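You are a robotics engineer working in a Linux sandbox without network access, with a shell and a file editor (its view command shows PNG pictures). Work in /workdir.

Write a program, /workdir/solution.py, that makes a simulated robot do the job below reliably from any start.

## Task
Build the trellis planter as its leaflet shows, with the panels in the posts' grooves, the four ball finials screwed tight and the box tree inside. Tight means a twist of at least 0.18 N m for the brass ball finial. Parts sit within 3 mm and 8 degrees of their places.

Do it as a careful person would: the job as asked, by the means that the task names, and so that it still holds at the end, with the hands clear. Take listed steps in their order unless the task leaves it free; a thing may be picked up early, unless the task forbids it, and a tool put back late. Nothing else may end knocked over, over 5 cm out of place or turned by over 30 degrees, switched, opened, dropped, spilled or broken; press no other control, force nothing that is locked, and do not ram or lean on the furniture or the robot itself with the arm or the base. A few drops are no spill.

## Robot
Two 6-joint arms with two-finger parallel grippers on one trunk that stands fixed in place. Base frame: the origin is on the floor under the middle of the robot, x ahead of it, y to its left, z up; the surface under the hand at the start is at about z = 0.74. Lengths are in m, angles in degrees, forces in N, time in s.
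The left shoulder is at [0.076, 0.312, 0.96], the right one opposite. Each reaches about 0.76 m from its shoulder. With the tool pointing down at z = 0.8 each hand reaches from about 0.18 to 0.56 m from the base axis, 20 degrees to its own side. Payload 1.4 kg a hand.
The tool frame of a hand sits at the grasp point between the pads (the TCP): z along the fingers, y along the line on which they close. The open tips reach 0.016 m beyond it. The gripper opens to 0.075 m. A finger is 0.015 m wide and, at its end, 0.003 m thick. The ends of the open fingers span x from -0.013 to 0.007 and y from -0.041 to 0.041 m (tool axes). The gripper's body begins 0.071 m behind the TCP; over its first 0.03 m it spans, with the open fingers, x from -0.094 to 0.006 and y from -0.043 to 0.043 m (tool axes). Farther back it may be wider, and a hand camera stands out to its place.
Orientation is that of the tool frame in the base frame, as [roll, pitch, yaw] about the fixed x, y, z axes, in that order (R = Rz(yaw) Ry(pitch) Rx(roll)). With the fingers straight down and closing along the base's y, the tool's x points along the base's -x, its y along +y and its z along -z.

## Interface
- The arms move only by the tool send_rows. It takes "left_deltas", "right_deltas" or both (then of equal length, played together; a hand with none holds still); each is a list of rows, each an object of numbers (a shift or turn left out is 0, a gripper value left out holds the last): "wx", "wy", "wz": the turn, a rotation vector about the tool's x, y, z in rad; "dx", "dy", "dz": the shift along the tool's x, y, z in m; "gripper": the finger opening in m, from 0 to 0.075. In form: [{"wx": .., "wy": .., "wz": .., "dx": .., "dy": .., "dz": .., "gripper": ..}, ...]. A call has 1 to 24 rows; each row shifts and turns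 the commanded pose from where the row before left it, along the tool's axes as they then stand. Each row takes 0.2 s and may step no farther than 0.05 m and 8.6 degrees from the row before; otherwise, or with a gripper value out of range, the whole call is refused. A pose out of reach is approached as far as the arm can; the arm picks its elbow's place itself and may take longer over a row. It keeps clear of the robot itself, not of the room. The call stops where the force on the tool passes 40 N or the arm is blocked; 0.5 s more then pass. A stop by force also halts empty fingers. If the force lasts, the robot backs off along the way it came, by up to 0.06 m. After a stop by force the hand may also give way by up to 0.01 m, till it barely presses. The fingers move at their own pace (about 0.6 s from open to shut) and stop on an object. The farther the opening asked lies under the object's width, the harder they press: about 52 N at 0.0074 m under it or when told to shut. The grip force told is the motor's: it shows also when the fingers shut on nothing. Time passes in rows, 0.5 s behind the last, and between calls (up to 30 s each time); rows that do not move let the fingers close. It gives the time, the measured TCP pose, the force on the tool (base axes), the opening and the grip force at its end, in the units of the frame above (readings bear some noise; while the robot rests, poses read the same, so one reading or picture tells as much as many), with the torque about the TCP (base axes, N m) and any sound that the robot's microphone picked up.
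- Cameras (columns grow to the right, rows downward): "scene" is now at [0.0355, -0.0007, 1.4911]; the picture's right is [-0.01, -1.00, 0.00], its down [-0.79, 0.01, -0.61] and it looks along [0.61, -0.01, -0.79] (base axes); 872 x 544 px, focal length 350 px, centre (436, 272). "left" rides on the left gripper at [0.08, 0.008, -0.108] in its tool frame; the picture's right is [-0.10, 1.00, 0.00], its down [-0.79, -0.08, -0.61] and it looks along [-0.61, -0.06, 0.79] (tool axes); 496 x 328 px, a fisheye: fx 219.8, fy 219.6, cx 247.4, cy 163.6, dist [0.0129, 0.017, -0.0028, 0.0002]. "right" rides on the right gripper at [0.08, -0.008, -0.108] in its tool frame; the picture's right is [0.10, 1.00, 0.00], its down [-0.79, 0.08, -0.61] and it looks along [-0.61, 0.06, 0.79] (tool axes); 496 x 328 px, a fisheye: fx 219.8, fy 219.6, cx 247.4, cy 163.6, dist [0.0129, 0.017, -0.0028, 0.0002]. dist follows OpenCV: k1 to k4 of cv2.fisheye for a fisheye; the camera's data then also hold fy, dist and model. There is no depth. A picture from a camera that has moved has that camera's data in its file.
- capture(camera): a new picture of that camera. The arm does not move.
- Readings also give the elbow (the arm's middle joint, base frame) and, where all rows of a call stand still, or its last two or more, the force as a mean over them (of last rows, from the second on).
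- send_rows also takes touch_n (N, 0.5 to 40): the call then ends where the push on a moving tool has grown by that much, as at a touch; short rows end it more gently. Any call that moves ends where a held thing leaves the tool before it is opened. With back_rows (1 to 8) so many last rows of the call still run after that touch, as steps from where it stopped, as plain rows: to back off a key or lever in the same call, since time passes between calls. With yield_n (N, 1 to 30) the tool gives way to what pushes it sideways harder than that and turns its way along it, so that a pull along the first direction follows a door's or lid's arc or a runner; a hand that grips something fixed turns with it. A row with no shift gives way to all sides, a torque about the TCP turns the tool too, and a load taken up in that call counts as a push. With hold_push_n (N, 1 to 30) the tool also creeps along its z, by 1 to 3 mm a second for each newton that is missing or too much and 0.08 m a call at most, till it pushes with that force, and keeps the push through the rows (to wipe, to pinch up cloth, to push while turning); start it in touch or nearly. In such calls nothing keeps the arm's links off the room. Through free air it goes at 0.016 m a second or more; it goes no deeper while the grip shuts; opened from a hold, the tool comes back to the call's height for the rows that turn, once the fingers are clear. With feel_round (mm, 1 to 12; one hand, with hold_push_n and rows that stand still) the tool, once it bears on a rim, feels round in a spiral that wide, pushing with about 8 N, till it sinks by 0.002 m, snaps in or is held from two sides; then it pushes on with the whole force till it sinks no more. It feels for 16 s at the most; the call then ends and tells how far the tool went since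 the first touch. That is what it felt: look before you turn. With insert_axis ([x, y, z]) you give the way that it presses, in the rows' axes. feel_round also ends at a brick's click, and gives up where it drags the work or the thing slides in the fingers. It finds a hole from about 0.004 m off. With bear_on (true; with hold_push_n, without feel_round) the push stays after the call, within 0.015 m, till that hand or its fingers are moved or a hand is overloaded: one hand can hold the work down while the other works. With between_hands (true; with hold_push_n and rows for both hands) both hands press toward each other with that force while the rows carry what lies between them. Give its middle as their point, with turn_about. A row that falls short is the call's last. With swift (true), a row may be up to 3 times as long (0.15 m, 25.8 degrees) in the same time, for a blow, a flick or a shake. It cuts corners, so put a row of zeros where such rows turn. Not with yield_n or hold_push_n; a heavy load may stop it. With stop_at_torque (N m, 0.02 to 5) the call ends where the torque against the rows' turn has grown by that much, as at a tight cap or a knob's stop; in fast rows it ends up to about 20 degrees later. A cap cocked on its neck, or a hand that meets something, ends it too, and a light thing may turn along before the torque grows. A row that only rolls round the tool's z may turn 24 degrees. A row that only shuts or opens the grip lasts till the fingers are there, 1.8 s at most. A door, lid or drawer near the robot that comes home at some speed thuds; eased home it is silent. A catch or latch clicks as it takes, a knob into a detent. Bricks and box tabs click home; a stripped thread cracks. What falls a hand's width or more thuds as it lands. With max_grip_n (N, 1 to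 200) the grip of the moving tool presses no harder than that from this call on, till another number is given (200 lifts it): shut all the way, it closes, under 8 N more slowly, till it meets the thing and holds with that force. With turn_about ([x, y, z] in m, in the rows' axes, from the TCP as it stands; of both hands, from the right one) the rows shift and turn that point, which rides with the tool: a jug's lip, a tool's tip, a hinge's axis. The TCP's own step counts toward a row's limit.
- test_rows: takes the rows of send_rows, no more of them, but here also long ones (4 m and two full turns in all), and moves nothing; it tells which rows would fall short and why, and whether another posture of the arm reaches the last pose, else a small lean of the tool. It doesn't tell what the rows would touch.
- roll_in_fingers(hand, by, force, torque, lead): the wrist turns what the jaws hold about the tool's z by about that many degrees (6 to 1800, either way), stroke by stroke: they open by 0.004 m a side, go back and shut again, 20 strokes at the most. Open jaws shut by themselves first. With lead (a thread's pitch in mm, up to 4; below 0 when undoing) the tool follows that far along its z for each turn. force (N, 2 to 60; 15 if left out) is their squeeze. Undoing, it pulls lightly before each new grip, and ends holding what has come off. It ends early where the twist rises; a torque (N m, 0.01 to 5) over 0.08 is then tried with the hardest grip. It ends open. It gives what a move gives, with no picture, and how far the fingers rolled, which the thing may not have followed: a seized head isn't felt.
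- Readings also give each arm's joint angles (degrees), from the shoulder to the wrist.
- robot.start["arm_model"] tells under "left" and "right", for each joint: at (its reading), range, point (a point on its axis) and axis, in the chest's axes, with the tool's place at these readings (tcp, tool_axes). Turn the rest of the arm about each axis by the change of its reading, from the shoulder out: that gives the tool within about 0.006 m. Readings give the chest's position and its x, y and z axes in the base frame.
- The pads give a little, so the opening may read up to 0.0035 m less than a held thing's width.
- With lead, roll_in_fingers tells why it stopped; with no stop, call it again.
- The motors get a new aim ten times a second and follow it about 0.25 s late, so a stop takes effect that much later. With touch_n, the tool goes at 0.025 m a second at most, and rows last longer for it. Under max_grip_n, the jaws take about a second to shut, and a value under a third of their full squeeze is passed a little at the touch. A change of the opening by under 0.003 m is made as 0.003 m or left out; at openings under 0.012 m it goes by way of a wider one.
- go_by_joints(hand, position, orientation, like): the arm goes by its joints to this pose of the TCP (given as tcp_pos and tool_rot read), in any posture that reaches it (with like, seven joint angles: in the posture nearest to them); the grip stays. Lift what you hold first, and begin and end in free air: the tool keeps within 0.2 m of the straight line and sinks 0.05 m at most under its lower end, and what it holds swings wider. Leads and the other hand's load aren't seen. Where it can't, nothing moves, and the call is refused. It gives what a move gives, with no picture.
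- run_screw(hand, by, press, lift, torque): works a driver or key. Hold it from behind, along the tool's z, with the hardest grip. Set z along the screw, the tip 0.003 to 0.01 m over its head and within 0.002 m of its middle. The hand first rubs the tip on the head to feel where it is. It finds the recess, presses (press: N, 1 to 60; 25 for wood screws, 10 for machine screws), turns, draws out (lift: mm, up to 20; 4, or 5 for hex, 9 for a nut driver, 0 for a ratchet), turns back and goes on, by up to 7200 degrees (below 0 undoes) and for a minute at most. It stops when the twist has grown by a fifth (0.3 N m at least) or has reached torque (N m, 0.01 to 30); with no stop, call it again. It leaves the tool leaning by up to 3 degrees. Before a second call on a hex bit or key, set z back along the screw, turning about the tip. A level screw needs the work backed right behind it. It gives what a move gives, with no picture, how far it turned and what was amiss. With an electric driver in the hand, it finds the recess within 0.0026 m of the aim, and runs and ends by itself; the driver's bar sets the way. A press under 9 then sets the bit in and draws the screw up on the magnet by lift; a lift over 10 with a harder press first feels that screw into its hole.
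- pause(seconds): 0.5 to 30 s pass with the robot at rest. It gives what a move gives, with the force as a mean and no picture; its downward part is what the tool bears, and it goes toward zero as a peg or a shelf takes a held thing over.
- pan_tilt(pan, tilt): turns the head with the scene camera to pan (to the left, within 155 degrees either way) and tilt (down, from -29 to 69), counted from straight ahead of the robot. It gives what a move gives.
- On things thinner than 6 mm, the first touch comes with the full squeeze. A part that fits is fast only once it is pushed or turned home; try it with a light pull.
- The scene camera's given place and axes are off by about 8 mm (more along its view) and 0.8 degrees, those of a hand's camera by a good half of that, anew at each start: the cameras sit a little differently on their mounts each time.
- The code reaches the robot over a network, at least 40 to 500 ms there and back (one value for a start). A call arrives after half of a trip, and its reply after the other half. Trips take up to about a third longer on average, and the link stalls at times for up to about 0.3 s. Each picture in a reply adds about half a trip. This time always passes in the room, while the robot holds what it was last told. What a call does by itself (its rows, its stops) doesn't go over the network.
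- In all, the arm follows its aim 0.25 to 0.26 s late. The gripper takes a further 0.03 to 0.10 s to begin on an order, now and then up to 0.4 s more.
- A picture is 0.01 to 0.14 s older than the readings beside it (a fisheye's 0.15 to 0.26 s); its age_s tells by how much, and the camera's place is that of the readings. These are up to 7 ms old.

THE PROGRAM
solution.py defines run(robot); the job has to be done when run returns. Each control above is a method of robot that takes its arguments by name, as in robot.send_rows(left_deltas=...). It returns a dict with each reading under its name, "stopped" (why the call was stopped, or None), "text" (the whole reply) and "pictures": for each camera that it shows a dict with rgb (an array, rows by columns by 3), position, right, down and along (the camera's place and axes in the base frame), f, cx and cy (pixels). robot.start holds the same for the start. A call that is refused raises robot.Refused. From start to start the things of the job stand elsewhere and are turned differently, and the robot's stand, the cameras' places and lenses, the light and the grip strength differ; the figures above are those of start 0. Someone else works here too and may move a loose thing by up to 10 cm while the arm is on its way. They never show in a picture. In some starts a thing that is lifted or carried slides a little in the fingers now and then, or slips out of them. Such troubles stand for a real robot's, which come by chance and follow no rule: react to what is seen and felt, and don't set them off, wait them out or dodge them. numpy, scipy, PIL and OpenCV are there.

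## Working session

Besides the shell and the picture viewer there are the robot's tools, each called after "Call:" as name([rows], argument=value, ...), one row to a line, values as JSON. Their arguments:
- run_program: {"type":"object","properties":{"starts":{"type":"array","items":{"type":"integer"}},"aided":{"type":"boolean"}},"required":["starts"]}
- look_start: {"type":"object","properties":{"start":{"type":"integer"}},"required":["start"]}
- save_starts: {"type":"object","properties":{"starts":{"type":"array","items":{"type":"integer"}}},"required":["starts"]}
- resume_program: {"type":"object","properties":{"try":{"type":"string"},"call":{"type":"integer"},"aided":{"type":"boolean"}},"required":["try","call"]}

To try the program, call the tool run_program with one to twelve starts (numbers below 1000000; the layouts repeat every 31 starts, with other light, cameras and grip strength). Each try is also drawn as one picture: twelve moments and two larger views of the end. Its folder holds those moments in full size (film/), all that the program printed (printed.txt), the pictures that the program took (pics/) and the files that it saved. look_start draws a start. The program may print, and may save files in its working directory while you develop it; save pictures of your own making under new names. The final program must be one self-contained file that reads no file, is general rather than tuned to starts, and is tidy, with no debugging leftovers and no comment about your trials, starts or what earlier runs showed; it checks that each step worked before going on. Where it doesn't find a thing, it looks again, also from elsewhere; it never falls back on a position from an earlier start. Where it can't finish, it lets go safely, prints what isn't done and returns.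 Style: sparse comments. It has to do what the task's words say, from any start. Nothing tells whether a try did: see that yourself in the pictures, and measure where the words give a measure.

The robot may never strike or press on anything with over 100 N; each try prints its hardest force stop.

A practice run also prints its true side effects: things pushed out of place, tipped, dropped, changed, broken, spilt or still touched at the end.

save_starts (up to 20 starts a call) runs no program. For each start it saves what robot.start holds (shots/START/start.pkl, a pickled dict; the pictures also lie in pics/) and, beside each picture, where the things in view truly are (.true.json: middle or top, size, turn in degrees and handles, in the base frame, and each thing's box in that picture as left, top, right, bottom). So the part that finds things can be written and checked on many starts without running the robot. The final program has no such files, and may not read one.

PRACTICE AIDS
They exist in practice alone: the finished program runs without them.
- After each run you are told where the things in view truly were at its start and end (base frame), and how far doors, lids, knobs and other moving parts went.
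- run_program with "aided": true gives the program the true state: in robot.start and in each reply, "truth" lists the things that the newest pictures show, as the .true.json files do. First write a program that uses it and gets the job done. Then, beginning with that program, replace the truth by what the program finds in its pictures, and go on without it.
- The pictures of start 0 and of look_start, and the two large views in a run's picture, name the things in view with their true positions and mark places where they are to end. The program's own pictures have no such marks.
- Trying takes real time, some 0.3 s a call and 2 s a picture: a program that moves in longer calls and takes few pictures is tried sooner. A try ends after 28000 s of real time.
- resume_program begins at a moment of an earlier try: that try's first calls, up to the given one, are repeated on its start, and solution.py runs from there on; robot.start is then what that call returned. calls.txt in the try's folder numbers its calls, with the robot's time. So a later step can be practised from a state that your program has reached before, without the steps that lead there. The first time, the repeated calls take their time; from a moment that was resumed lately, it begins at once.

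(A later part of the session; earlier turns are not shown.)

```bash
cd /workdir; cat src/e_survey.py src/f_cell.py
```

```text
# ---------------------------------------------------------------- finding things by colour

# Mean and spread of each colour against the table's wood: logs of red/green, blue/green and green.
TINTS = {'wood': ((0.0, 0.0, 0.0), (0.09, 0.12, 0.8)),
         'slate': ((-0.26, 0.38, -0.4), (0.09, 0.12, 0.4)),
         'green': ((-0.46, -0.08, -0.3), (0.16, 0.25, 1.0)),
         'white': ((-0.13, 0.22, 0.35), (0.1, 0.13, 0.4)),
         'board': ((0.14, -0.06, -0.2), (0.06, 0.12, 0.6)),
         'brass': ((0.18, -1.0, -0.3), (0.22, 0.35, 0.9)),
         'clay': ((0.42, -0.15, -0.7), (0.16, 0.22, 0.8))}


def table_grid(xs, ys, step):
    xs, ys = np.arange(*xs, step), np.arange(*ys, step)
    return np.stack(np.meshgrid(xs, ys, [TABLE], indexing='ij'), -1).reshape(-1, 3)


class Overview(View):
    """A picture of the table, sorted into colours."""

    def __init__(self, picture, camera):
        super().__init__(picture, camera)
        image = cv2.GaussianBlur(self.rgb, (0, 0), 0.8) + 4
        table = self.pixels(table_grid((0.22, 0.7), (-0.45, 0.45), 0.01))
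        shown = self.look_up(image, table[self.look_up(self.usable, table) > 0])
        if len(shown) < 20:
            raise OutOfReach('the table is not in view')
        brightness = shown.sum(1)
        wood = np.median(shown[brightness >= 0.5 * np.percentile(brightness, 75)], axis=0)
        red, green, blue = np.moveaxis(np.log(image / wood), 2, 0)
        colour = np.stack([red - green, blue - green, green], -1)
        self.tints = {name: np.exp(-0.5 * (((colour - mean) / spread) ** 2).sum(2)) * self.usable
                      for name, (mean, spread) in TINTS.items()}

    def near_edge(self):
        """The x at which the table begins in front of the robot."""
        grid = table_grid((0.1, 0.4), (-0.1, 0.1), 0.002)
        wood = self.look_up(self.tints['wood'], self.pixels(grid))
        xs = np.unique(grid[:, 0])
        return xs[np.cumsum(wood.reshape(len(xs), -1).mean(1) - 0.3).argmin()]

    def region(self, *clouds):
        mask = np.zeros_like(self.usable)
        for points in clouds:
            cv2.fillConvexPoly(mask, cv2.convexHull(self.pixels(points).round().astype(np.int32)), 1)
        return mask

    def silhouette(self, thing):
        return self.region(*(apply(thing.pose, corners) for corners in thing.shape.hulls))

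    def without(self, things):
        """Fades the colours of things that are known to be there."""
        for thing in things:
            mask = cv2.dilate(self.silhouette(thing), np.ones((7, 7), np.uint8)) > 0
            for tint in thing.shape.tints:
                self.tints[tint][mask] *= 0.25
        return self

    def places(self, bodies, attitudes, grid, count):
        """The best (score, pose) pairs for the first body, with the others fixed to it."""
        paints = [(tint, apply(inv(bodies[0].pose) @ body.pose, spots), weight)
                  for body in bodies for tint, spots, weight in body.shape.paints]
        scores = np.zeros((len(attitudes), len(grid)))
        for score, attitude in zip(scores, attitudes):
            for tint, spots, weight in paints:
                pixels = self.pixels(grid[:, None] + apply(attitude, spots))
                score += weight * self.look_up(self.tints[tint], pixels).mean(1)
        best, found = scores.max(0) / sum(max(weight, 0) for _, _, weight in paints), []
        for _ in range(count):
            i = best.argmax()
            found.append((best[i], shift(*grid[i]) @ attitudes[scores[:, i].argmax()]))
            best[np.linalg.norm(grid - grid[i], axis=1) < 0.03] = -np.inf
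        return found


class Glimpse(Overview):
    """A close picture of where a part may lie, which stays good after the hand has moved on."""

    def keep(self, station, part, screens):
        station.local, self.camera = self.camera.pose, station
        self.screens = [Frame(None, screen.pose, screen.shape) for screen in screens]
        own = np.max([self.tints[tint] for tint in part.shape.tints], axis=0)
        coloured = own > 0.03 + 0.5 * np.max(list(self.tints.values()), axis=0)
        weight = np.full(coloured.shape, 0.1, np.float32)
        weight[self.region(table_grid((0.14, 0.82), (-0.66, 0.66), 0.02)) > 0] = 1
        for screen in screens:
            if screen.shape.tints & part.shape.tints:
                weight[self.silhouette(screen) > 0] = 0.1
        self.signs = np.where(coloured, weight, -1) * self.usable
        return self

    def match(self, points, blur):
        """How well each set of points lies on colour that nothing else explains (-1 to 1), and how wide it spreads."""
        pixels = self.pixels(points)
        return self.look_up(cv2.GaussianBlur(self.signs, (0, 0), blur), pixels).mean(1), pixels.var(1).sum(1) ** 0.5

    def cover(self, part):
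        return self.signs[self.silhouette(part) > 0].sum()


# ---------------------------------------------------------------- the work cell

PARKED = {side: shift(0.25, 0.46 * sign, 0.98) @ pointing(25 * sign) for side, sign in SIGN.items()}
ON_TABLE = (doubt((1, 1, 0), (0, 0, 0.6)), 0.0), (doubt((7, 7, 0), (0, 0, 4)), 0.1)
IN_HAND = ((doubt((0.4, 0, 0.4), (0, 0.4, 0)), 0.0), (doubt((0.6, 0, 0.6), (0, 4, 0)), 0.03),
           (doubt((5, 0.5, 5), (1, 8, 1)), 0.17))
TWISTED_IN_HAND = ((doubt((6, 0.5, 6), (3, 22, 3)), 0.2),)
GRIPPED = doubt((1.2, 0.5, 1.2), (0.7, 1.3, 0.7))
SEATED = doubt((0.4, 0.4, 2), (0.2, 0.2, 2))
UNFIT, UNSEEN = 1000.0, shift(x=2.0)
MASSES = {'post': 0.025, 'panel': 0.02, 'rim': 0.08, 'finial': 0.07, 'tree': 0.21}
OPENINGS = {'post': 42 * MM, 'panel': 30 * MM, 'rim': 45 * MM, 'finial': 45 * MM, 'tree': FULL_OPENING}


def raised(pose, height):
    return shift(z=height) @ pose


def levelled(pose, z=TABLE):
    return standing(*pose[:2, 3], z, yaw_of(pose))


def bearing(side, point):
    offset = point - shoulder(side)
    return np.degrees(np.arctan2(offset[1], offset[0]))


def at_side(arm):
    return apart(arm.pose, PARKED[arm.side])[0] < 0.05


class Thing(Frame):
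    """`sure`: its pose is known. `stray`: it may have fallen. `homes`: where it came from and was to go."""

    def __init__(self, kind, parent, local):
        super().__init__(parent, local, SHAPES[kind])
        self.kind, self.sure, self.stray, self.homes = kind, parent is not None, False, []

    @property
    def skin(self):
        return apply(self.pose, self.shape.skin)


class Cell:
    """The robot and what it knows of the things on the table."""

    def __init__(self, robot):
        self.robot, self.estimate, self.things = robot, Estimate(), []
        self.arms = {side: Arm(robot, side, self.estimate) for side in SIGN}
        self.neck = Frame(None, np.eye(4))
        self.eye = self.estimate.forget(Frame(self.neck, np.eye(4)), doubt((8, 8, 11), 0.9))
        self.base, self.rack, self.rest, self.rim, self.tree = map(self.add, ('base', 'rack', 'rest', 'rim', 'tree'))
        for k, x in enumerate(RACK_ROW):
            self.add('post', self.rack, standing(x, 0, RACK_TOP, 90 * k - 90), doubt((0.5, 0.5, 0.2), (0.2, 0.2, 1)))
            self.add('panel', self.rack, standing(x, 130 * MM, 9.7 * MM, -90), doubt((0.5, 0.5, 0.3), (1, 0.2, 0.5)))
        self.finials = [self.add('finial') for _ in range(4)]
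        self.table_edge, self.focus, self.failures, self.balked, self.latest = None, None, 0, [], self.arms['left']

    def add(self, kind, parent=None, local=UNSEEN, spread=np.zeros(6)):
        self.things.append(self.estimate.forget(Thing(kind, parent, local), spread))
        return self.things[-1]

    def group(self, root):
        return [root] + [thing for thing in self.things if thing.parent is root]

    def screens(self):
        hands = [piece for arm in self.arms.values() for piece in arm.bulk]
        return [thing for thing in self.things if thing.sure and thing is not self.rest] + hands

    def cheapest(self, options):
        """The best of (cost, choice) pairs. After a failure, chance has a say, so that it tries another way."""
        options = [option for option in options if option[0] < UNFIT]
        if not options:
            raise OutOfReach('neither hand can get at it')
        chance = self.estimate.random.normal(0, 3.0 * min(self.failures, 4), len(options))
        return options[np.argmin([cost for cost, _ in options] + chance)][1]

    # -------- looking

    def picture(self, arm, kind=View):
        return kind(self.robot.capture(camera=arm.side)['pictures'][arm.side], arm.camera)

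    def calibrate(self, arm):
        """Finds where the hand's camera really sits, from its own fingers."""
        for opening in (FULL_OPENING, 30 * MM, 50 * MM):
            arm.grip(opening)
            self.estimate.find(self.picture(arm), arm.outlines, (), 0.5)

    def track(self, view, frame, bodies, cases, enough=0.93):
        """Finds bodies that ride on a frame. Each case is a spread of its moves and a toll for assuming it."""
        before, found, best = self.estimate.state(), None, 0.3 if self.failures else 0.42
        for spread, toll in cases:
            if best + toll < enough:
                self.estimate.restore(before)
                self.estimate.loosen(frame, spread)
                share = self.estimate.find(view, bodies, self.screens(), best + toll)
                if share >= best + toll:
                    found, best = self.estimate.state(), share - toll
        self.estimate.restore(found or before)
        if not found:
            raise Trouble(f'the {bodies[0].kind} is not where it was')

    def in_view(self, view, root):
        return sum(Edges(view, body, self.screens()).extent() for body in self.group(root)) > 2 * LEAST_EDGE

    def look(self, arm, root=None, holder=None):
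        """Checks on a thing that stands on the table, and on what this hand or the other one holds."""
        view, holder = self.picture(arm), holder or arm
        if root and self.in_view(view, root):
            self.track(view, root, self.group(root), ON_TABLE, 0.68)
        if arm.held and arm.held.kind == 'panel':
            # Seen edge on, a panel does not show how it has slid in the fingers.
            self.estimate.loosen(arm.palm, doubt((0, 0.2, 0), (0.2, 0, 0.2)))
            self.estimate.find(view, [arm.held], self.screens(), 0.5)
        elif holder.held:
            twisted = self.failures or holder is not arm
            self.track(view, holder.palm, [holder.held], IN_HAND + (TWISTED_IN_HAND if twisted else ()))
        return view

    # -------- moving

    def room(self, arm, pose, opening, ignore=()):
        """How far the hand, at this pose, stays from the things and the table."""
        points = np.vstack([thing.skin for thing in self.things if thing not in ignore and thing is not arm.held])
        places = [pose @ shift(y=opening / 2), pose @ shift(y=-opening / 2), pose, pose @ arm.housing.local, arm.wrist(pose)]
        shapes = [piece.shape for piece in (*arm.bulk, arm.housing)] + [WRIST]
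        least = 1.0
        for shape, place, reach, sink in zip(shapes, places, (0.14, 0.14, 0.22, 0.07, 0.15), (10 * MM, 10 * MM, 0, 0, 0)):
            near = points[np.linalg.norm(points - place[:3, 3], axis=1) < reach]
            if len(near):
                least = min(least, shape.distance(apply(inv(place), near)))
            least = min(least, apply(place, shape.skin)[:, 2].min() - TABLE + sink)
        return least

    def strain(self, arm, poses, opening=None, ignore=()):
        """A cost for tool poses that are near the limits of reach, close to other things or were blocked before."""
        margin = min(arm.margin(pose) for pose in poses)
        if margin < 2:
            return UNFIT
        cost = max(16 - margin, 0) ** 2 / 8
        cost += 30 * sum(np.all(np.less(apart(poses[0], pose), (0.02, 18))) for pose in self.balked)
        if opening is not None:
            room = min(self.room(arm, pose, opening, ignore) for pose in poses) / MM
            cost += UNFIT if room < 1 else max(14 - room, 0) ** 2 / 6
        return cost

    def grasping(self, arm, part, hold, gone, lift):
        """The strain of taking a part and lifting it. Nothing else may come between the fingers."""
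        pose = part.pose @ hold
        cost = self.strain(arm, [raised(pose, share * lift) for share in (0, 0.5, 1)], OPENINGS[part.kind], gone)
        return cost if cost < UNFIT and self.room(arm, pose, WIDTHS[part.kind], gone) > MM else UNFIT

    def hand_points(self, arm, pose):
        """Points on the hand, its wrist and its load at a tool pose."""
        pieces = [piece for piece in (*arm.bulk, arm.housing, arm.held) if piece]
        points = [apply(pose @ inv(arm.pose) @ piece.pose, piece.shape.skin) for piece in pieces]
        return np.vstack([*points, apply(arm.wrist(pose), WRIST.skin)])

    def lowest(self, arm, pose):
        return self.hand_points(arm, pose)[:, 2].min()

    def sighting(self, arm, spot, aside, lean, height, squint=0.0):
        """A tool pose, `height` above a spot, from which the camera sees it clear of the fingers."""
        tool = pointing(bearing(arm.side, spot) + aside, lean)
        eye, sight = apply(tool, arm.camera.local[:3, 3]), apply(tool, [-0.27, squint, 1])
        return shift(*spot - eye + sight * (height + eye[2]) / sight[2]) @ tool

    def overhead(self, arm, pose, floor):
        """A pose near this one, well within reach, at which the hand and its load stay above `floor`."""
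        inward, shifts = unit((shoulder(arm.side) - pose[:3, 3]) * [1, 1, 0]), np.arange(-16, 41) * 5 * MM
        easy = shift(*pose[:3, 3]) @ pointing(bearing(arm.side, pose[:3, 3]), 15)
        for share in (0.0, 0.2, 0.4, 0.7, 1.0):
            high = between(pose, easy, share)
            high = raised(high, max(floor - self.lowest(arm, high), 0))
            margins = np.array([arm.margin(shift(*inward * by) @ high) for by in shifts])
            if margins.max() > 4:
                break
        cost = np.abs(shifts) / MM + 6 * np.maximum(12 - margins, 0) + 100 * np.maximum(4 - margins, 0)
        return shift(*inward * shifts[cost.argmin()]) @ high

    def draw_out(self, arm):
        """Lifts the hand and its load straight out of the planter."""
        height = TABLE + STUD_TOP + 10 * MM - self.lowest(arm, arm.pose)
        if height > 5 * MM and np.abs(apply(inv(self.base.pose), arm.pose[:3, 3])[:2]).max() < 0.08:
            arm.rise(height, free=False)

    def fly(self, arm, goal, opening=None):
        """Rises over whatever stands on the way and moves to a place above the goal."""
        self.draw_out(arm)
        way = np.linspace(arm.pose[:2, 3], goal[:2, 3], 12)
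        points = np.vstack([thing.skin for thing in self.things if thing is not arm.held])
        near = np.linalg.norm(points[:, None, :2] - way, axis=2).min(1) < 0.1
        floor = points[near, 2].max(initial=TABLE + 0.135) + 0.025
        high, goal = self.overhead(arm, arm.pose, floor), self.overhead(arm, goal, floor)
        if apart(high, arm.pose)[0] > 8 * MM:
            arm.line(high)
        middle = forward(arm.side, (arm.joints + arm.solve(goal)[0]) / 2)
        if self.lowest(arm, middle) < floor - 0.02:
            arm.swing(self.overhead(arm, middle, floor))
        arm.swing(goal, opening=opening)
        self.latest = arm

    def other(self, arm):
        return next(other for other in self.arms.values() if other is not arm)

    def park(self, arm):
        goal = PARKED[arm.side]
        if arm.held:
            yaw = 10 * SIGN[arm.side] - heading(arm.pose)
            goal = standing(0.4, 0.42 * SIGN[arm.side], 0.98, yaw) @ pose_of(arm.pose[:3, :3], 0)
        if apart(arm.pose, goal)[0] > 0.05:
            self.fly(arm, goal)

    def clear_way(self, arm=None):
        """Parks the other hand, or both. The hand that came last leaves first; if it cannot, the other one does next time."""
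        if arm is None or not at_side(self.other(arm)):
            first, self.latest = self.latest, self.other(self.latest)
            self.park(first)
            self.park(self.other(first))

    # -------- handling

    def reach_for(self, arm, thing, hold, opening, away=0.03 * UP):
        """Brings the open fingers round a thing; `hold` is the tool's pose in its frame."""
        root = thing.parent or thing
        self.clear_way(arm)
        self.fly(arm, shift(*away + 0.03 * UP) @ thing.pose @ hold, opening)
        self.look(arm, root)
        for share in (1.0, 0.6):
            arm.line(shift(*share * away) @ thing.pose @ hold)
            self.look(arm, root)
        if arm.settle(thing.pose @ hold) > 6.5 * MM:
            self.balked.append(thing.pose @ hold)
            raise Trouble(f'the fingers do not get round the {thing.kind}')

    def attach(self, arm, part, local):
        part.homes, part.pivot = [Frame(part.parent, part.local)], np.eye(4)
        part.parent, part.local, arm.held, arm.palm.local = arm.palm, local, part, np.eye(4)
        self.estimate.forget(part, np.zeros(6))
        self.estimate.forget(arm.palm, GRIPPED)

    def take(self, arm, part, hold, errand, grasp=None):
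        """Picks a part up for an errand. Where it must be met at a slant, as `grasp`, it settles into `hold` once free."""
        meet, self.focus = hold if grasp is None else grasp, part
        away = -0.06 * (part.pose @ meet)[:3, 2] if part.kind == 'tree' else 0.03 * UP
        self.reach_for(arm, part, meet, OPENINGS[part.kind], away)
        x, _, z = step_between(arm.pose, part.pose @ meet)[:3]
        arm.grip(0, 200 if grasp is None else 6)
        if not -5 * MM < arm.gap - WIDTHS[part.kind] < 9 * MM:
            raise Trouble(f'the fingers missed the {part.kind}')
        self.attach(arm, part, shift(x, 0, z) @ inv(hold))
        arm.load, arm.errand, arm.tries = MASSES[part.kind], errand, 0
        arm.line(raised(arm.pose, 0.024), speed=0.01)
        if grasp is not None:
            arm.grip(0)
        self.look(arm)

    def detach(self, arm, target, local, spread):
        part, arm.held, arm.load, arm.errand = arm.held, None, 0.0, None
        part.parent, part.local = target, local
        self.estimate.forget(part, spread)

    def let_go(self, arm, target, seat, spread=SEATED, opening=0.0):
        """Opens the fingers and draws them clear of a tree's crown."""
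        kind = arm.held.kind
        self.detach(arm, target, seat, spread)
        arm.relax()
        arm.grip(np.clip(arm.gap + 0.016, opening, FULL_OPENING))
        if kind == 'tree':
            arm.line(arm.pose @ shift(z=-0.06))
```

```bash
cd /workdir; cat src/g_search.py
```

```text
# ---------------------------------------------------------------- finding parts, also fallen ones

HEAD_POSES = ((0, 62), (12, 55), (-12, 55))
SEARCH_AREA, WITHIN_REACH, FARTHEST_MOVE = ((0.2, 0.76), (-0.58, 0.58)), ((0.2, 0.68), (-0.58, 0.58)), 0.16
ANYWHERE = doubt((100, 100, 0.3), (0.1, 0.1, 3.5))
UPRIGHT = doubt((2, 2, 0.5), (0.3, 0.3, 3))
SPINS = {'post': [(turn('z', by), doubt(2.5, (4, 4, 10))) for by in range(0, 360, 30)],
         'panel': [(turn('y', by), doubt(3, 4)) for by in (0, 90)],
         'rim': [(np.eye(4), doubt(3, 3))], 'tree': [(np.eye(4), doubt(4, 4))]}
CENTRES = {'post': POST_LENGTH / 2, 'panel': PANEL_HEIGHT / 2, 'rim': 5 * MM, 'finial': BALL_HEIGHT, 'tree': 60 * MM}
GRIP_HEIGHTS = {'post': (18 * MM, 43 * MM, 68 * MM), 'finial': (BALL_HEIGHT,), 'tree': (CROWN_HEIGHT,)}
LYING = {'post': shift(z=12 * MM) @ turn('y', 90) @ shift(z=-CENTRES['post']),
         'panel': shift(z=3 * MM) @ turn('x', 90) @ shift(z=-CENTRES['panel']),
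         'finial': shift(z=13.5 * MM) @ turn('y', 80) @ shift(z=-CENTRES['finial']),
         'tree': shift(z=36 * MM) @ turn('y', 82) @ shift(z=-CENTRES['tree'])}
END_FOR_END = {'post': standing(0, 0, POST_LENGTH, 90) @ turn('x', 180),
               'panel': shift(z=PANEL_HEIGHT) @ turn('x', 180), 'rim': shift(z=10 * MM) @ turn('x', 180)}


def attitudes(kind):
    """The ways in which a part can rest on a flat top."""
    upright = {'post': 90, 'panel': 180, 'rim': 90}.get(kind, 1)
    lying = {'post': 180, 'panel': 180, 'rim': 0}.get(kind, 360)
    return ([turn('z', yaw) for yaw in range(0, upright, 15)]
            + [turn('z', yaw) @ LYING[kind] for yaw in range(0, lying, 15)])


def centre_of(part, pose=None):
    return apply(part.pose if pose is None else pose, CENTRES[part.kind] * UP)


def in_place(offset):
    return np.hypot(*offset[:2]) < 2.7 * MM and abs(offset[2]) < 4 * MM


def fallen(part):
    return part.kind in GRIP_HEIGHTS and tilt_of(part.pose) > 30


class Searcher(Cell):

    def __init__(self, robot):
        super().__init__(robot)
        self.stations = [Frame(None, np.eye(4)) for _ in range(3)]

    def overview(self, pan, tilt):
        self.clear_way()
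        self.robot.pan_tilt(pan=pan, tilt=tilt)
        picture = self.robot.capture(camera='scene')['pictures']['scene']
        self.neck.local = camera_pose(picture)
        return Overview(picture, self.eye)

    def put(self, view, root, pose, spread):
        root.local, root.pivot = pose, np.eye(4)
        self.estimate.forget(root, spread)
        self.estimate.pin(view, root, 2.0)

    def locate(self, view, root):
        """Searches the table for a thing by its colours, and confirms it by its edges."""
        span = {'rack': 360, 'tree': 2}.get(root.kind, 90)
        ways = [standing(0, 0, REST_TOP * (root is self.rim), yaw_of(root.pose) + yaw) for yaw in range(-span // 2, span // 2, 6)]
        group, before, grid = self.group(root), self.estimate.state(), table_grid(*SEARCH_AREA, 0.008)
        if root.sure:
            grid = grid[np.linalg.norm(grid - root.at, axis=1) < FARTHEST_MOVE]
        best, found = 0.5, None
        for score, pose in view.places(group, ways, grid, 4):
            self.put(view, root, pose, ANYWHERE)
            share = self.estimate.find(view, group, self.things, best) if score > 0.25 and best < 0.8 else 0.0
            if share > best:
                best, found = share, self.estimate.state()
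            self.estimate.restore(before)
        self.estimate.restore(found or before)
        return found is not None

    def locate_balls(self, view, balls):
        """Shares the brass balls that a picture shows out among the finials. Returns those that got one."""
        others = [thing for thing in self.things if thing not in balls]
        places = view.places(balls[:1], [np.eye(4)], table_grid(*SEARCH_AREA, 0.003), 12)
        places = [pose for score, pose in places if score > 0.35 and not any(
            thing.hides(self.eye.at, apply(pose, [BALL_HEIGHT * UP])) for thing in others)][:len(balls)]
        gaps = [[np.linalg.norm(ball.at - pose[:3, 3]) for pose in places] for ball in balls]
        pairs = [(i, j) for i, j in zip(*linear_sum_assignment(np.sqrt(gaps))) if gaps[i][j] < FARTHEST_MOVE or not balls[i].sure]
        for i, j in pairs:
            self.put(view, balls[i], places[j], doubt((100, 100, 0.2), 0))
        return [balls[i] for i, _ in pairs]

    def survey(self):
        """Finds whatever stands loose on the table, looking again from other sides if need be."""
        roots = [self.base] + [self.rack] * (len(self.group(self.rack)) > 1)
        missing = roots + [thing for thing in (self.rim, self.tree) if not thing.parent and not thing.stray]
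        balls = [finial for finial in self.finials if not finial.parent]
        for pan, tilt in HEAD_POSES:
            view = self.overview(pan, tilt)
            found = [thing for thing in missing if self.locate(view, thing)]
            missing = [thing for thing in missing if thing not in found]
            seen = self.locate_balls(view, balls) if balls else []
            balls = balls if len(seen) < len(balls) else []
            for thing in found + seen:
                thing.sure = True
            if not missing and not balls:
                break
        for thing in self.things:
            thing.sure &= bool(thing.parent) or not thing.stray
        if self.table_edge is None:
            self.table_edge = view.near_edge()
        if self.rim.sure and not self.rim.parent and not self.rest.sure:
            self.rest.local, self.rest.sure = levelled(self.rim.pose), True
        for root in roots:
            if not root.sure:
                raise Trouble(f'the {root.kind} is not to be found')

    def on_ground(self, grid):
        """Puts points down on the table, or on the flat things that cover it there."""
        grid = np.atleast_2d(grid) * [1, 1, 0] + TABLE * UP
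        for thing, top in ((self.rack, RACK_TOP), (self.rest, REST_TOP), (self.rack, SLAB_TOP), (self.base, SLAB_TOP)):
            points = apply(inv(thing.pose), grid) * [1, 1, 0] + (top - 3 * MM) * UP
            grid[thing.shape.hides(100 * UP, points), 2] = TABLE + top
        return grid

    def others(self, part):
        return [thing for thing in self.things if thing.sure and thing is not part]

    def peer(self, part, spot, earlier):
        """Takes a close picture of a spot, past whatever stands near and from another side than the earlier ones."""
        size, options = np.ptp(part.shape.skin, axis=0).max(), []
        height = 0.035 + max(0.7 * size, size + self.on_ground(spot)[0, 2] - spot[2])
        points, sights = spot + np.outer([0, 0.2, 0.4], size * UP), [unit(view.camera.at - spot) for view in earlier]
        for arm, aside, lift, lean in itertools.product(self.arms.values(), range(-70, 71, 35), (0, 0.05, 0.1, 0.15), (0, 20, 35)):
            pose = self.sighting(arm, spot, aside, lean, height + lift)
            eye = apply(pose, arm.camera.local[:3, 3])
            cost = 150 * lift + abs(aside) / 10 + abs(lean - (35 if part.kind == 'finial' else 15)) / 4
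            cost += sum(max(30 - 60 * np.linalg.norm(unit(eye - spot) - sight), 0) for sight in sights)
            cost += 30 * np.any([thing.hides(eye, points) for thing in self.others(part) if thing.kind in MASSES], axis=0).mean()
            options.append((cost + self.strain(arm, [pose], FULL_OPENING, [part]), (arm, pose)))
        arm, pose = self.cheapest(options)
        self.clear_way(arm)
        self.fly(arm, pose, FULL_OPENING)
        arm.line(pose)
        view = self.picture(arm, Glimpse)
        for root in (self.base, self.rack):
            if self.in_view(view, root):
                self.estimate.loosen(root, ON_TABLE[0][0])
                self.estimate.find(view, self.group(root), self.screens(), 0.5)
        return view.keep(self.estimate.forget(self.stations[len(earlier)], doubt(1.5, 0.3)), part, self.screens())

    def lay(self, part, pose, spread):
        part.local, part.pivot = pose, inv(pose) @ shift(*centre_of(part, pose))
        self.estimate.forget(part, spread)

    def guess(self, views, part, spot):
        """The pose near a spot at which the part's colours fit the views best, and how well they do."""
        random, centre, count = self.estimate.random, CENTRES[part.kind] * UP, 16000
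        points = 0.94 * (random.permutation(part.shape.skin)[:48] - centre)
        resting = random.choice(attitudes(part.kind), count)[:, :3, :3]
        turns = np.vstack([resting, Rotation.from_quat(random.normal(0, 1, (count, 4))).as_matrix()])
        places = spot + random.normal(0, 0.03, (2 * count, 3))
        around = np.vstack([thing.skin for thing in self.others(part)])
        top = around[np.linalg.norm((around - spot)[:, :2], axis=1) < 0.09, 2].max(initial=TABLE)
        for stride in (8, 6, 4, 3, 2, 1.5, 1, 1):
            world = points @ turns.transpose(0, 2, 1)
            depths = -world[..., 2].min(1)
            places[:, 2] = np.clip(places[:, 2], TABLE + depths, top + depths + 10 * MM)
            scores, widths = np.mean([view.match(world + places[:, None], stride) for view in views], axis=0)
            best = np.argsort(-scores * widths)[:120]
            pose, score = pose_of(turns[best[0]], places[best[0]]) @ shift(*-centre), scores[best[0]]
            best, steps = np.tile(best, 25), random.normal(0, stride * MM, (3000, 6)) * (np.arange(3000) >= 120)[:, None]
            places = places[best] + steps[:, :3]
            turns = Rotation.from_rotvec(steps[:, 3:] / np.abs(points).max()).as_matrix() @ turns[best]
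        return pose, score

    def suppose(self, views, part, pose, spread):
        """Fits a part to the views, changing nothing. Returns the fit's merit, its share of confirmed edges and its pose."""
        before = self.estimate.state()
        self.lay(part, pose, spread)
        for view in views:
            self.estimate.find(view, [part], view.screens, 0.0)
        sets, pose = [Edges(view, part, view.screens).measure(1.4) for view in views], part.pose
        merit = sum(edges.hits() - 0.35 * edges.extent() + 0.04 * edges.view.cover(part) for edges in sets)
        share = agreement(sets)
        self.estimate.restore(before)
        return merit, share, pose

    def possible(self, part, pose):
        """Whether a part could be there: on something, and inside nothing that is solid."""
        skin = apply(pose, part.shape.skin)
        gaps = {thing: thing.shape.distance(apply(inv(thing.pose), skin)) for thing in self.others(part)}
        gaps.update({stand: max(gaps[stand], 0) for stand in (self.rack, self.rest) if stand in gaps})
        return -6 * MM < min(skin[:, 2].min() - TABLE, *gaps.values()) < 9 * MM

    def identify(self, views, part, pose):
        """Tries the poses that colours do not tell from this one. Returns the best, if the edges bear it out."""
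        centre = centre_of(part, pose)
        if part.kind == 'finial':
            starts = [(way, doubt(2, 8)) for way in attitudes(part.kind)]
        else:
            starts = [(pose @ spin, spread) for spin, spread in SPINS[part.kind]]
        starts = [(shift(*centre - centre_of(part, way)) @ way, spread) for way, spread in starts]
        starts += [(home.pose, UPRIGHT) for home in part.homes if np.linalg.norm(centre_of(part, home.pose) - centre) < 0.06]
        fits = [self.suppose(views, part, *start) for start in starts]
        fits = [fit for fit in fits if fit[0] > 0 and fit[1] > 0.4 and self.possible(part, fit[2])]
        return max(fits, key=lambda fit: fit[0])[2] if fits else None

    def inspect(self, part, spot):
        """Looks at a spot from three sides. Returns whether the part is there."""
        views = []
        for _ in self.stations:
            views.append(self.peer(part, spot, views))
            pose, score = self.guess(views, part, spot)
            if score < 0.3:
                return False
            spot = centre_of(part, pose)
        pose = self.identify(views, part, pose)
        if pose is not None:
            self.interpret(part, pose)
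        return part.sure

    def interpret(self, part, pose):
        """Decides whether a part that was found again sits in one of its homes, stands or lies."""
        if part.kind in END_FOR_END and pose[2, 2] < 0:
            pose = pose @ END_FOR_END[part.kind]
        self.lay(part, pose, doubt(3, 3))
        part.sure, centre = True, centre_of(part)
        for home in part.homes:
            if home.parent and tilt_of(pose) < 7 and in_place(centre - centre_of(part, home.pose)):
                part.parent, part.local, part.pivot = home.parent, home.local, np.eye(4)
                self.estimate.forget(part, SEATED)
                return
        upright = standing(*self.on_ground(centre)[0], yaw_of(pose))
        if np.abs(apply(upright, part.shape.skin) - part.skin).max() < 6 * MM:
            self.lay(part, upright, UPRIGHT)

    def seek(self, part):
        """Finds a part that is not where it should be: where its colour shows, else where it was, else anywhere."""
        view = self.overview(*HEAD_POSES[self.failures % len(HEAD_POSES)]).without(self.others(part))
        places = view.places([part], attitudes(part.kind), self.on_ground(table_grid(*WITHIN_REACH, 0.006)), 6)
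        places.sort(key=lambda place: min(np.linalg.norm(place[1][:3, 3] - part.at), 0.5) - place[0])
        spots = [centre_of(part, pose) for score, pose in places if score > 0.45][:3] + [part.at]
        for home in part.homes:
            spots.insert(0 if np.linalg.norm(home.at - part.at) < 0.02 else len(spots), home.at)
        spots += sorted(table_grid((0.28, 0.65), (-0.42, 0.43), 0.14), key=lambda spot: np.linalg.norm(spot - part.at))[:6]
        for spot in self.on_ground(spots):
            with suppress(OutOfReach):
                if self.inspect(part, spot):
                    return
        raise Trouble(f'the {part.kind} is not to be found')

    # -------- standing parts up

    def free_spots(self, arm, part):
        grid = table_grid((0.3, 0.56), (-0.44, 0.45), 0.04)
        grid = grid[np.linalg.norm((grid - shoulder(arm.side))[:, :2], axis=1) < 0.5]
        points = np.vstack([thing.skin for thing in self.things if thing is not part])
        room = np.linalg.norm(grid[:, None, :2] - points[:, :2], axis=2).min(1) - np.abs(part.shape.skin[:, :2]).max()
        return distinct(grid[np.argsort(-room)][:max((room > 0.05).sum(), 4)], 1.0, 0.07, 10)

    def landings(self, arm, part, hold, spots):
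        """Costs and poses for setting a part down: upright, or else lying handier for the next try."""
        ways = [np.eye(4)] + [END_FOR_END['post']] * (part.kind == 'post')
        ways += [LYING[part.kind] @ turn('z', 90 * k) for k in range(4) if part.kind in GRIP_HEIGHTS]
        ways = [way for way in ways if (way @ hold)[2, 2] < -0.5 and abs((way @ hold)[2, 1]) < 0.3]
        for way, spot, yaw in itertools.product(ways, spots, range(0, 360, 20)):
            pose = standing(*spot, yaw) @ way
            if arm.margin(pose @ hold) > 4:
                cost = self.strain(arm, [pose @ hold], OPENINGS[part.kind], [part]) + self.strain(arm, [raised(pose @ hold, 0.06)])
                if abs(way[2, 2]) < 0.5 and cost < UNFIT:
                    again = shift(*apply(pose, GRIP_HEIGHTS[part.kind][-1] * UP)) @ pointing(yaw + 180, 42)
                    cost += 100 + max(20 - arm.margin(again), 0)
                yield cost, pose

    def set_down(self, arm):
        """Puts the held part on a free spot of the table, if need be just as it hangs."""
        part, spots = arm.held, self.free_spots(arm, arm.held)
        options = list(self.landings(arm, part, arm.hold, spots))
        for spot in spots:
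            tool = shift(*spot) @ pointing(bearing(arm.side, spot), 15)
            tool = raised(tool, TABLE - self.lowest(arm, tool))
            options.append((500 + self.strain(arm, [tool], OPENINGS[part.kind]), tool @ inv(arm.hold)))
        pose = self.cheapest(options)
        self.fly(arm, pose @ arm.hold)
        for height in (0.04, 0.012):
            arm.line(raised(pose, height) @ arm.hold)
            with suppress(Trouble):
                self.look(arm)
        arm.line(raised(pose, -3 * MM) @ arm.hold, free=False, speed=0.01)
        part.sure, part.stray, part.homes = False, True, []
        self.let_go(arm, None, pose, doubt(3, 3))
        arm.rise(0.05)

    def stand_up(self, part):
        """Moves a part to a free spot. One that lies is taken at such a slant that the wrist can turn it upright."""
        spots, options = {arm: self.free_spots(arm, part) for arm in self.arms.values()}, []
        rolls, skews = range(0, 360, 5), (0, -20, 20, -45, 45, -65, 65)
        if part.kind == 'post':
            rolls, skews = range(0, 360, 90), (0,) if fallen(part) else (0, 90)
        level = max((turn('z', roll) @ turn('y', -tilt_of(part.pose)) for roll in rolls), key=lambda T: (part.pose @ T)[2, 2])
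        for arm, height, half, skew, lean in itertools.product(
                self.arms.values(), GRIP_HEIGHTS[part.kind], (0, 180), skews, (-35, -28, 0, 20, 35, 42, 50)):
            hold = shift(z=height) @ level @ pointing(half + skew, lean) @ shift(3 * MM, 0, -6 * MM)
            options.append((self.grasping(arm, part, hold, [part], 0.06) + abs(skew) / 2, arm, hold))
        options = [(cost + min((toll for toll, _ in self.landings(arm, part, hold, spots[arm])), default=UNFIT), (arm, hold))
                   for cost, arm, hold in options if cost < UNFIT]
        arm, hold = self.cheapest(options)
        self.take(arm, part, hold, partial(self.set_down, arm))
```

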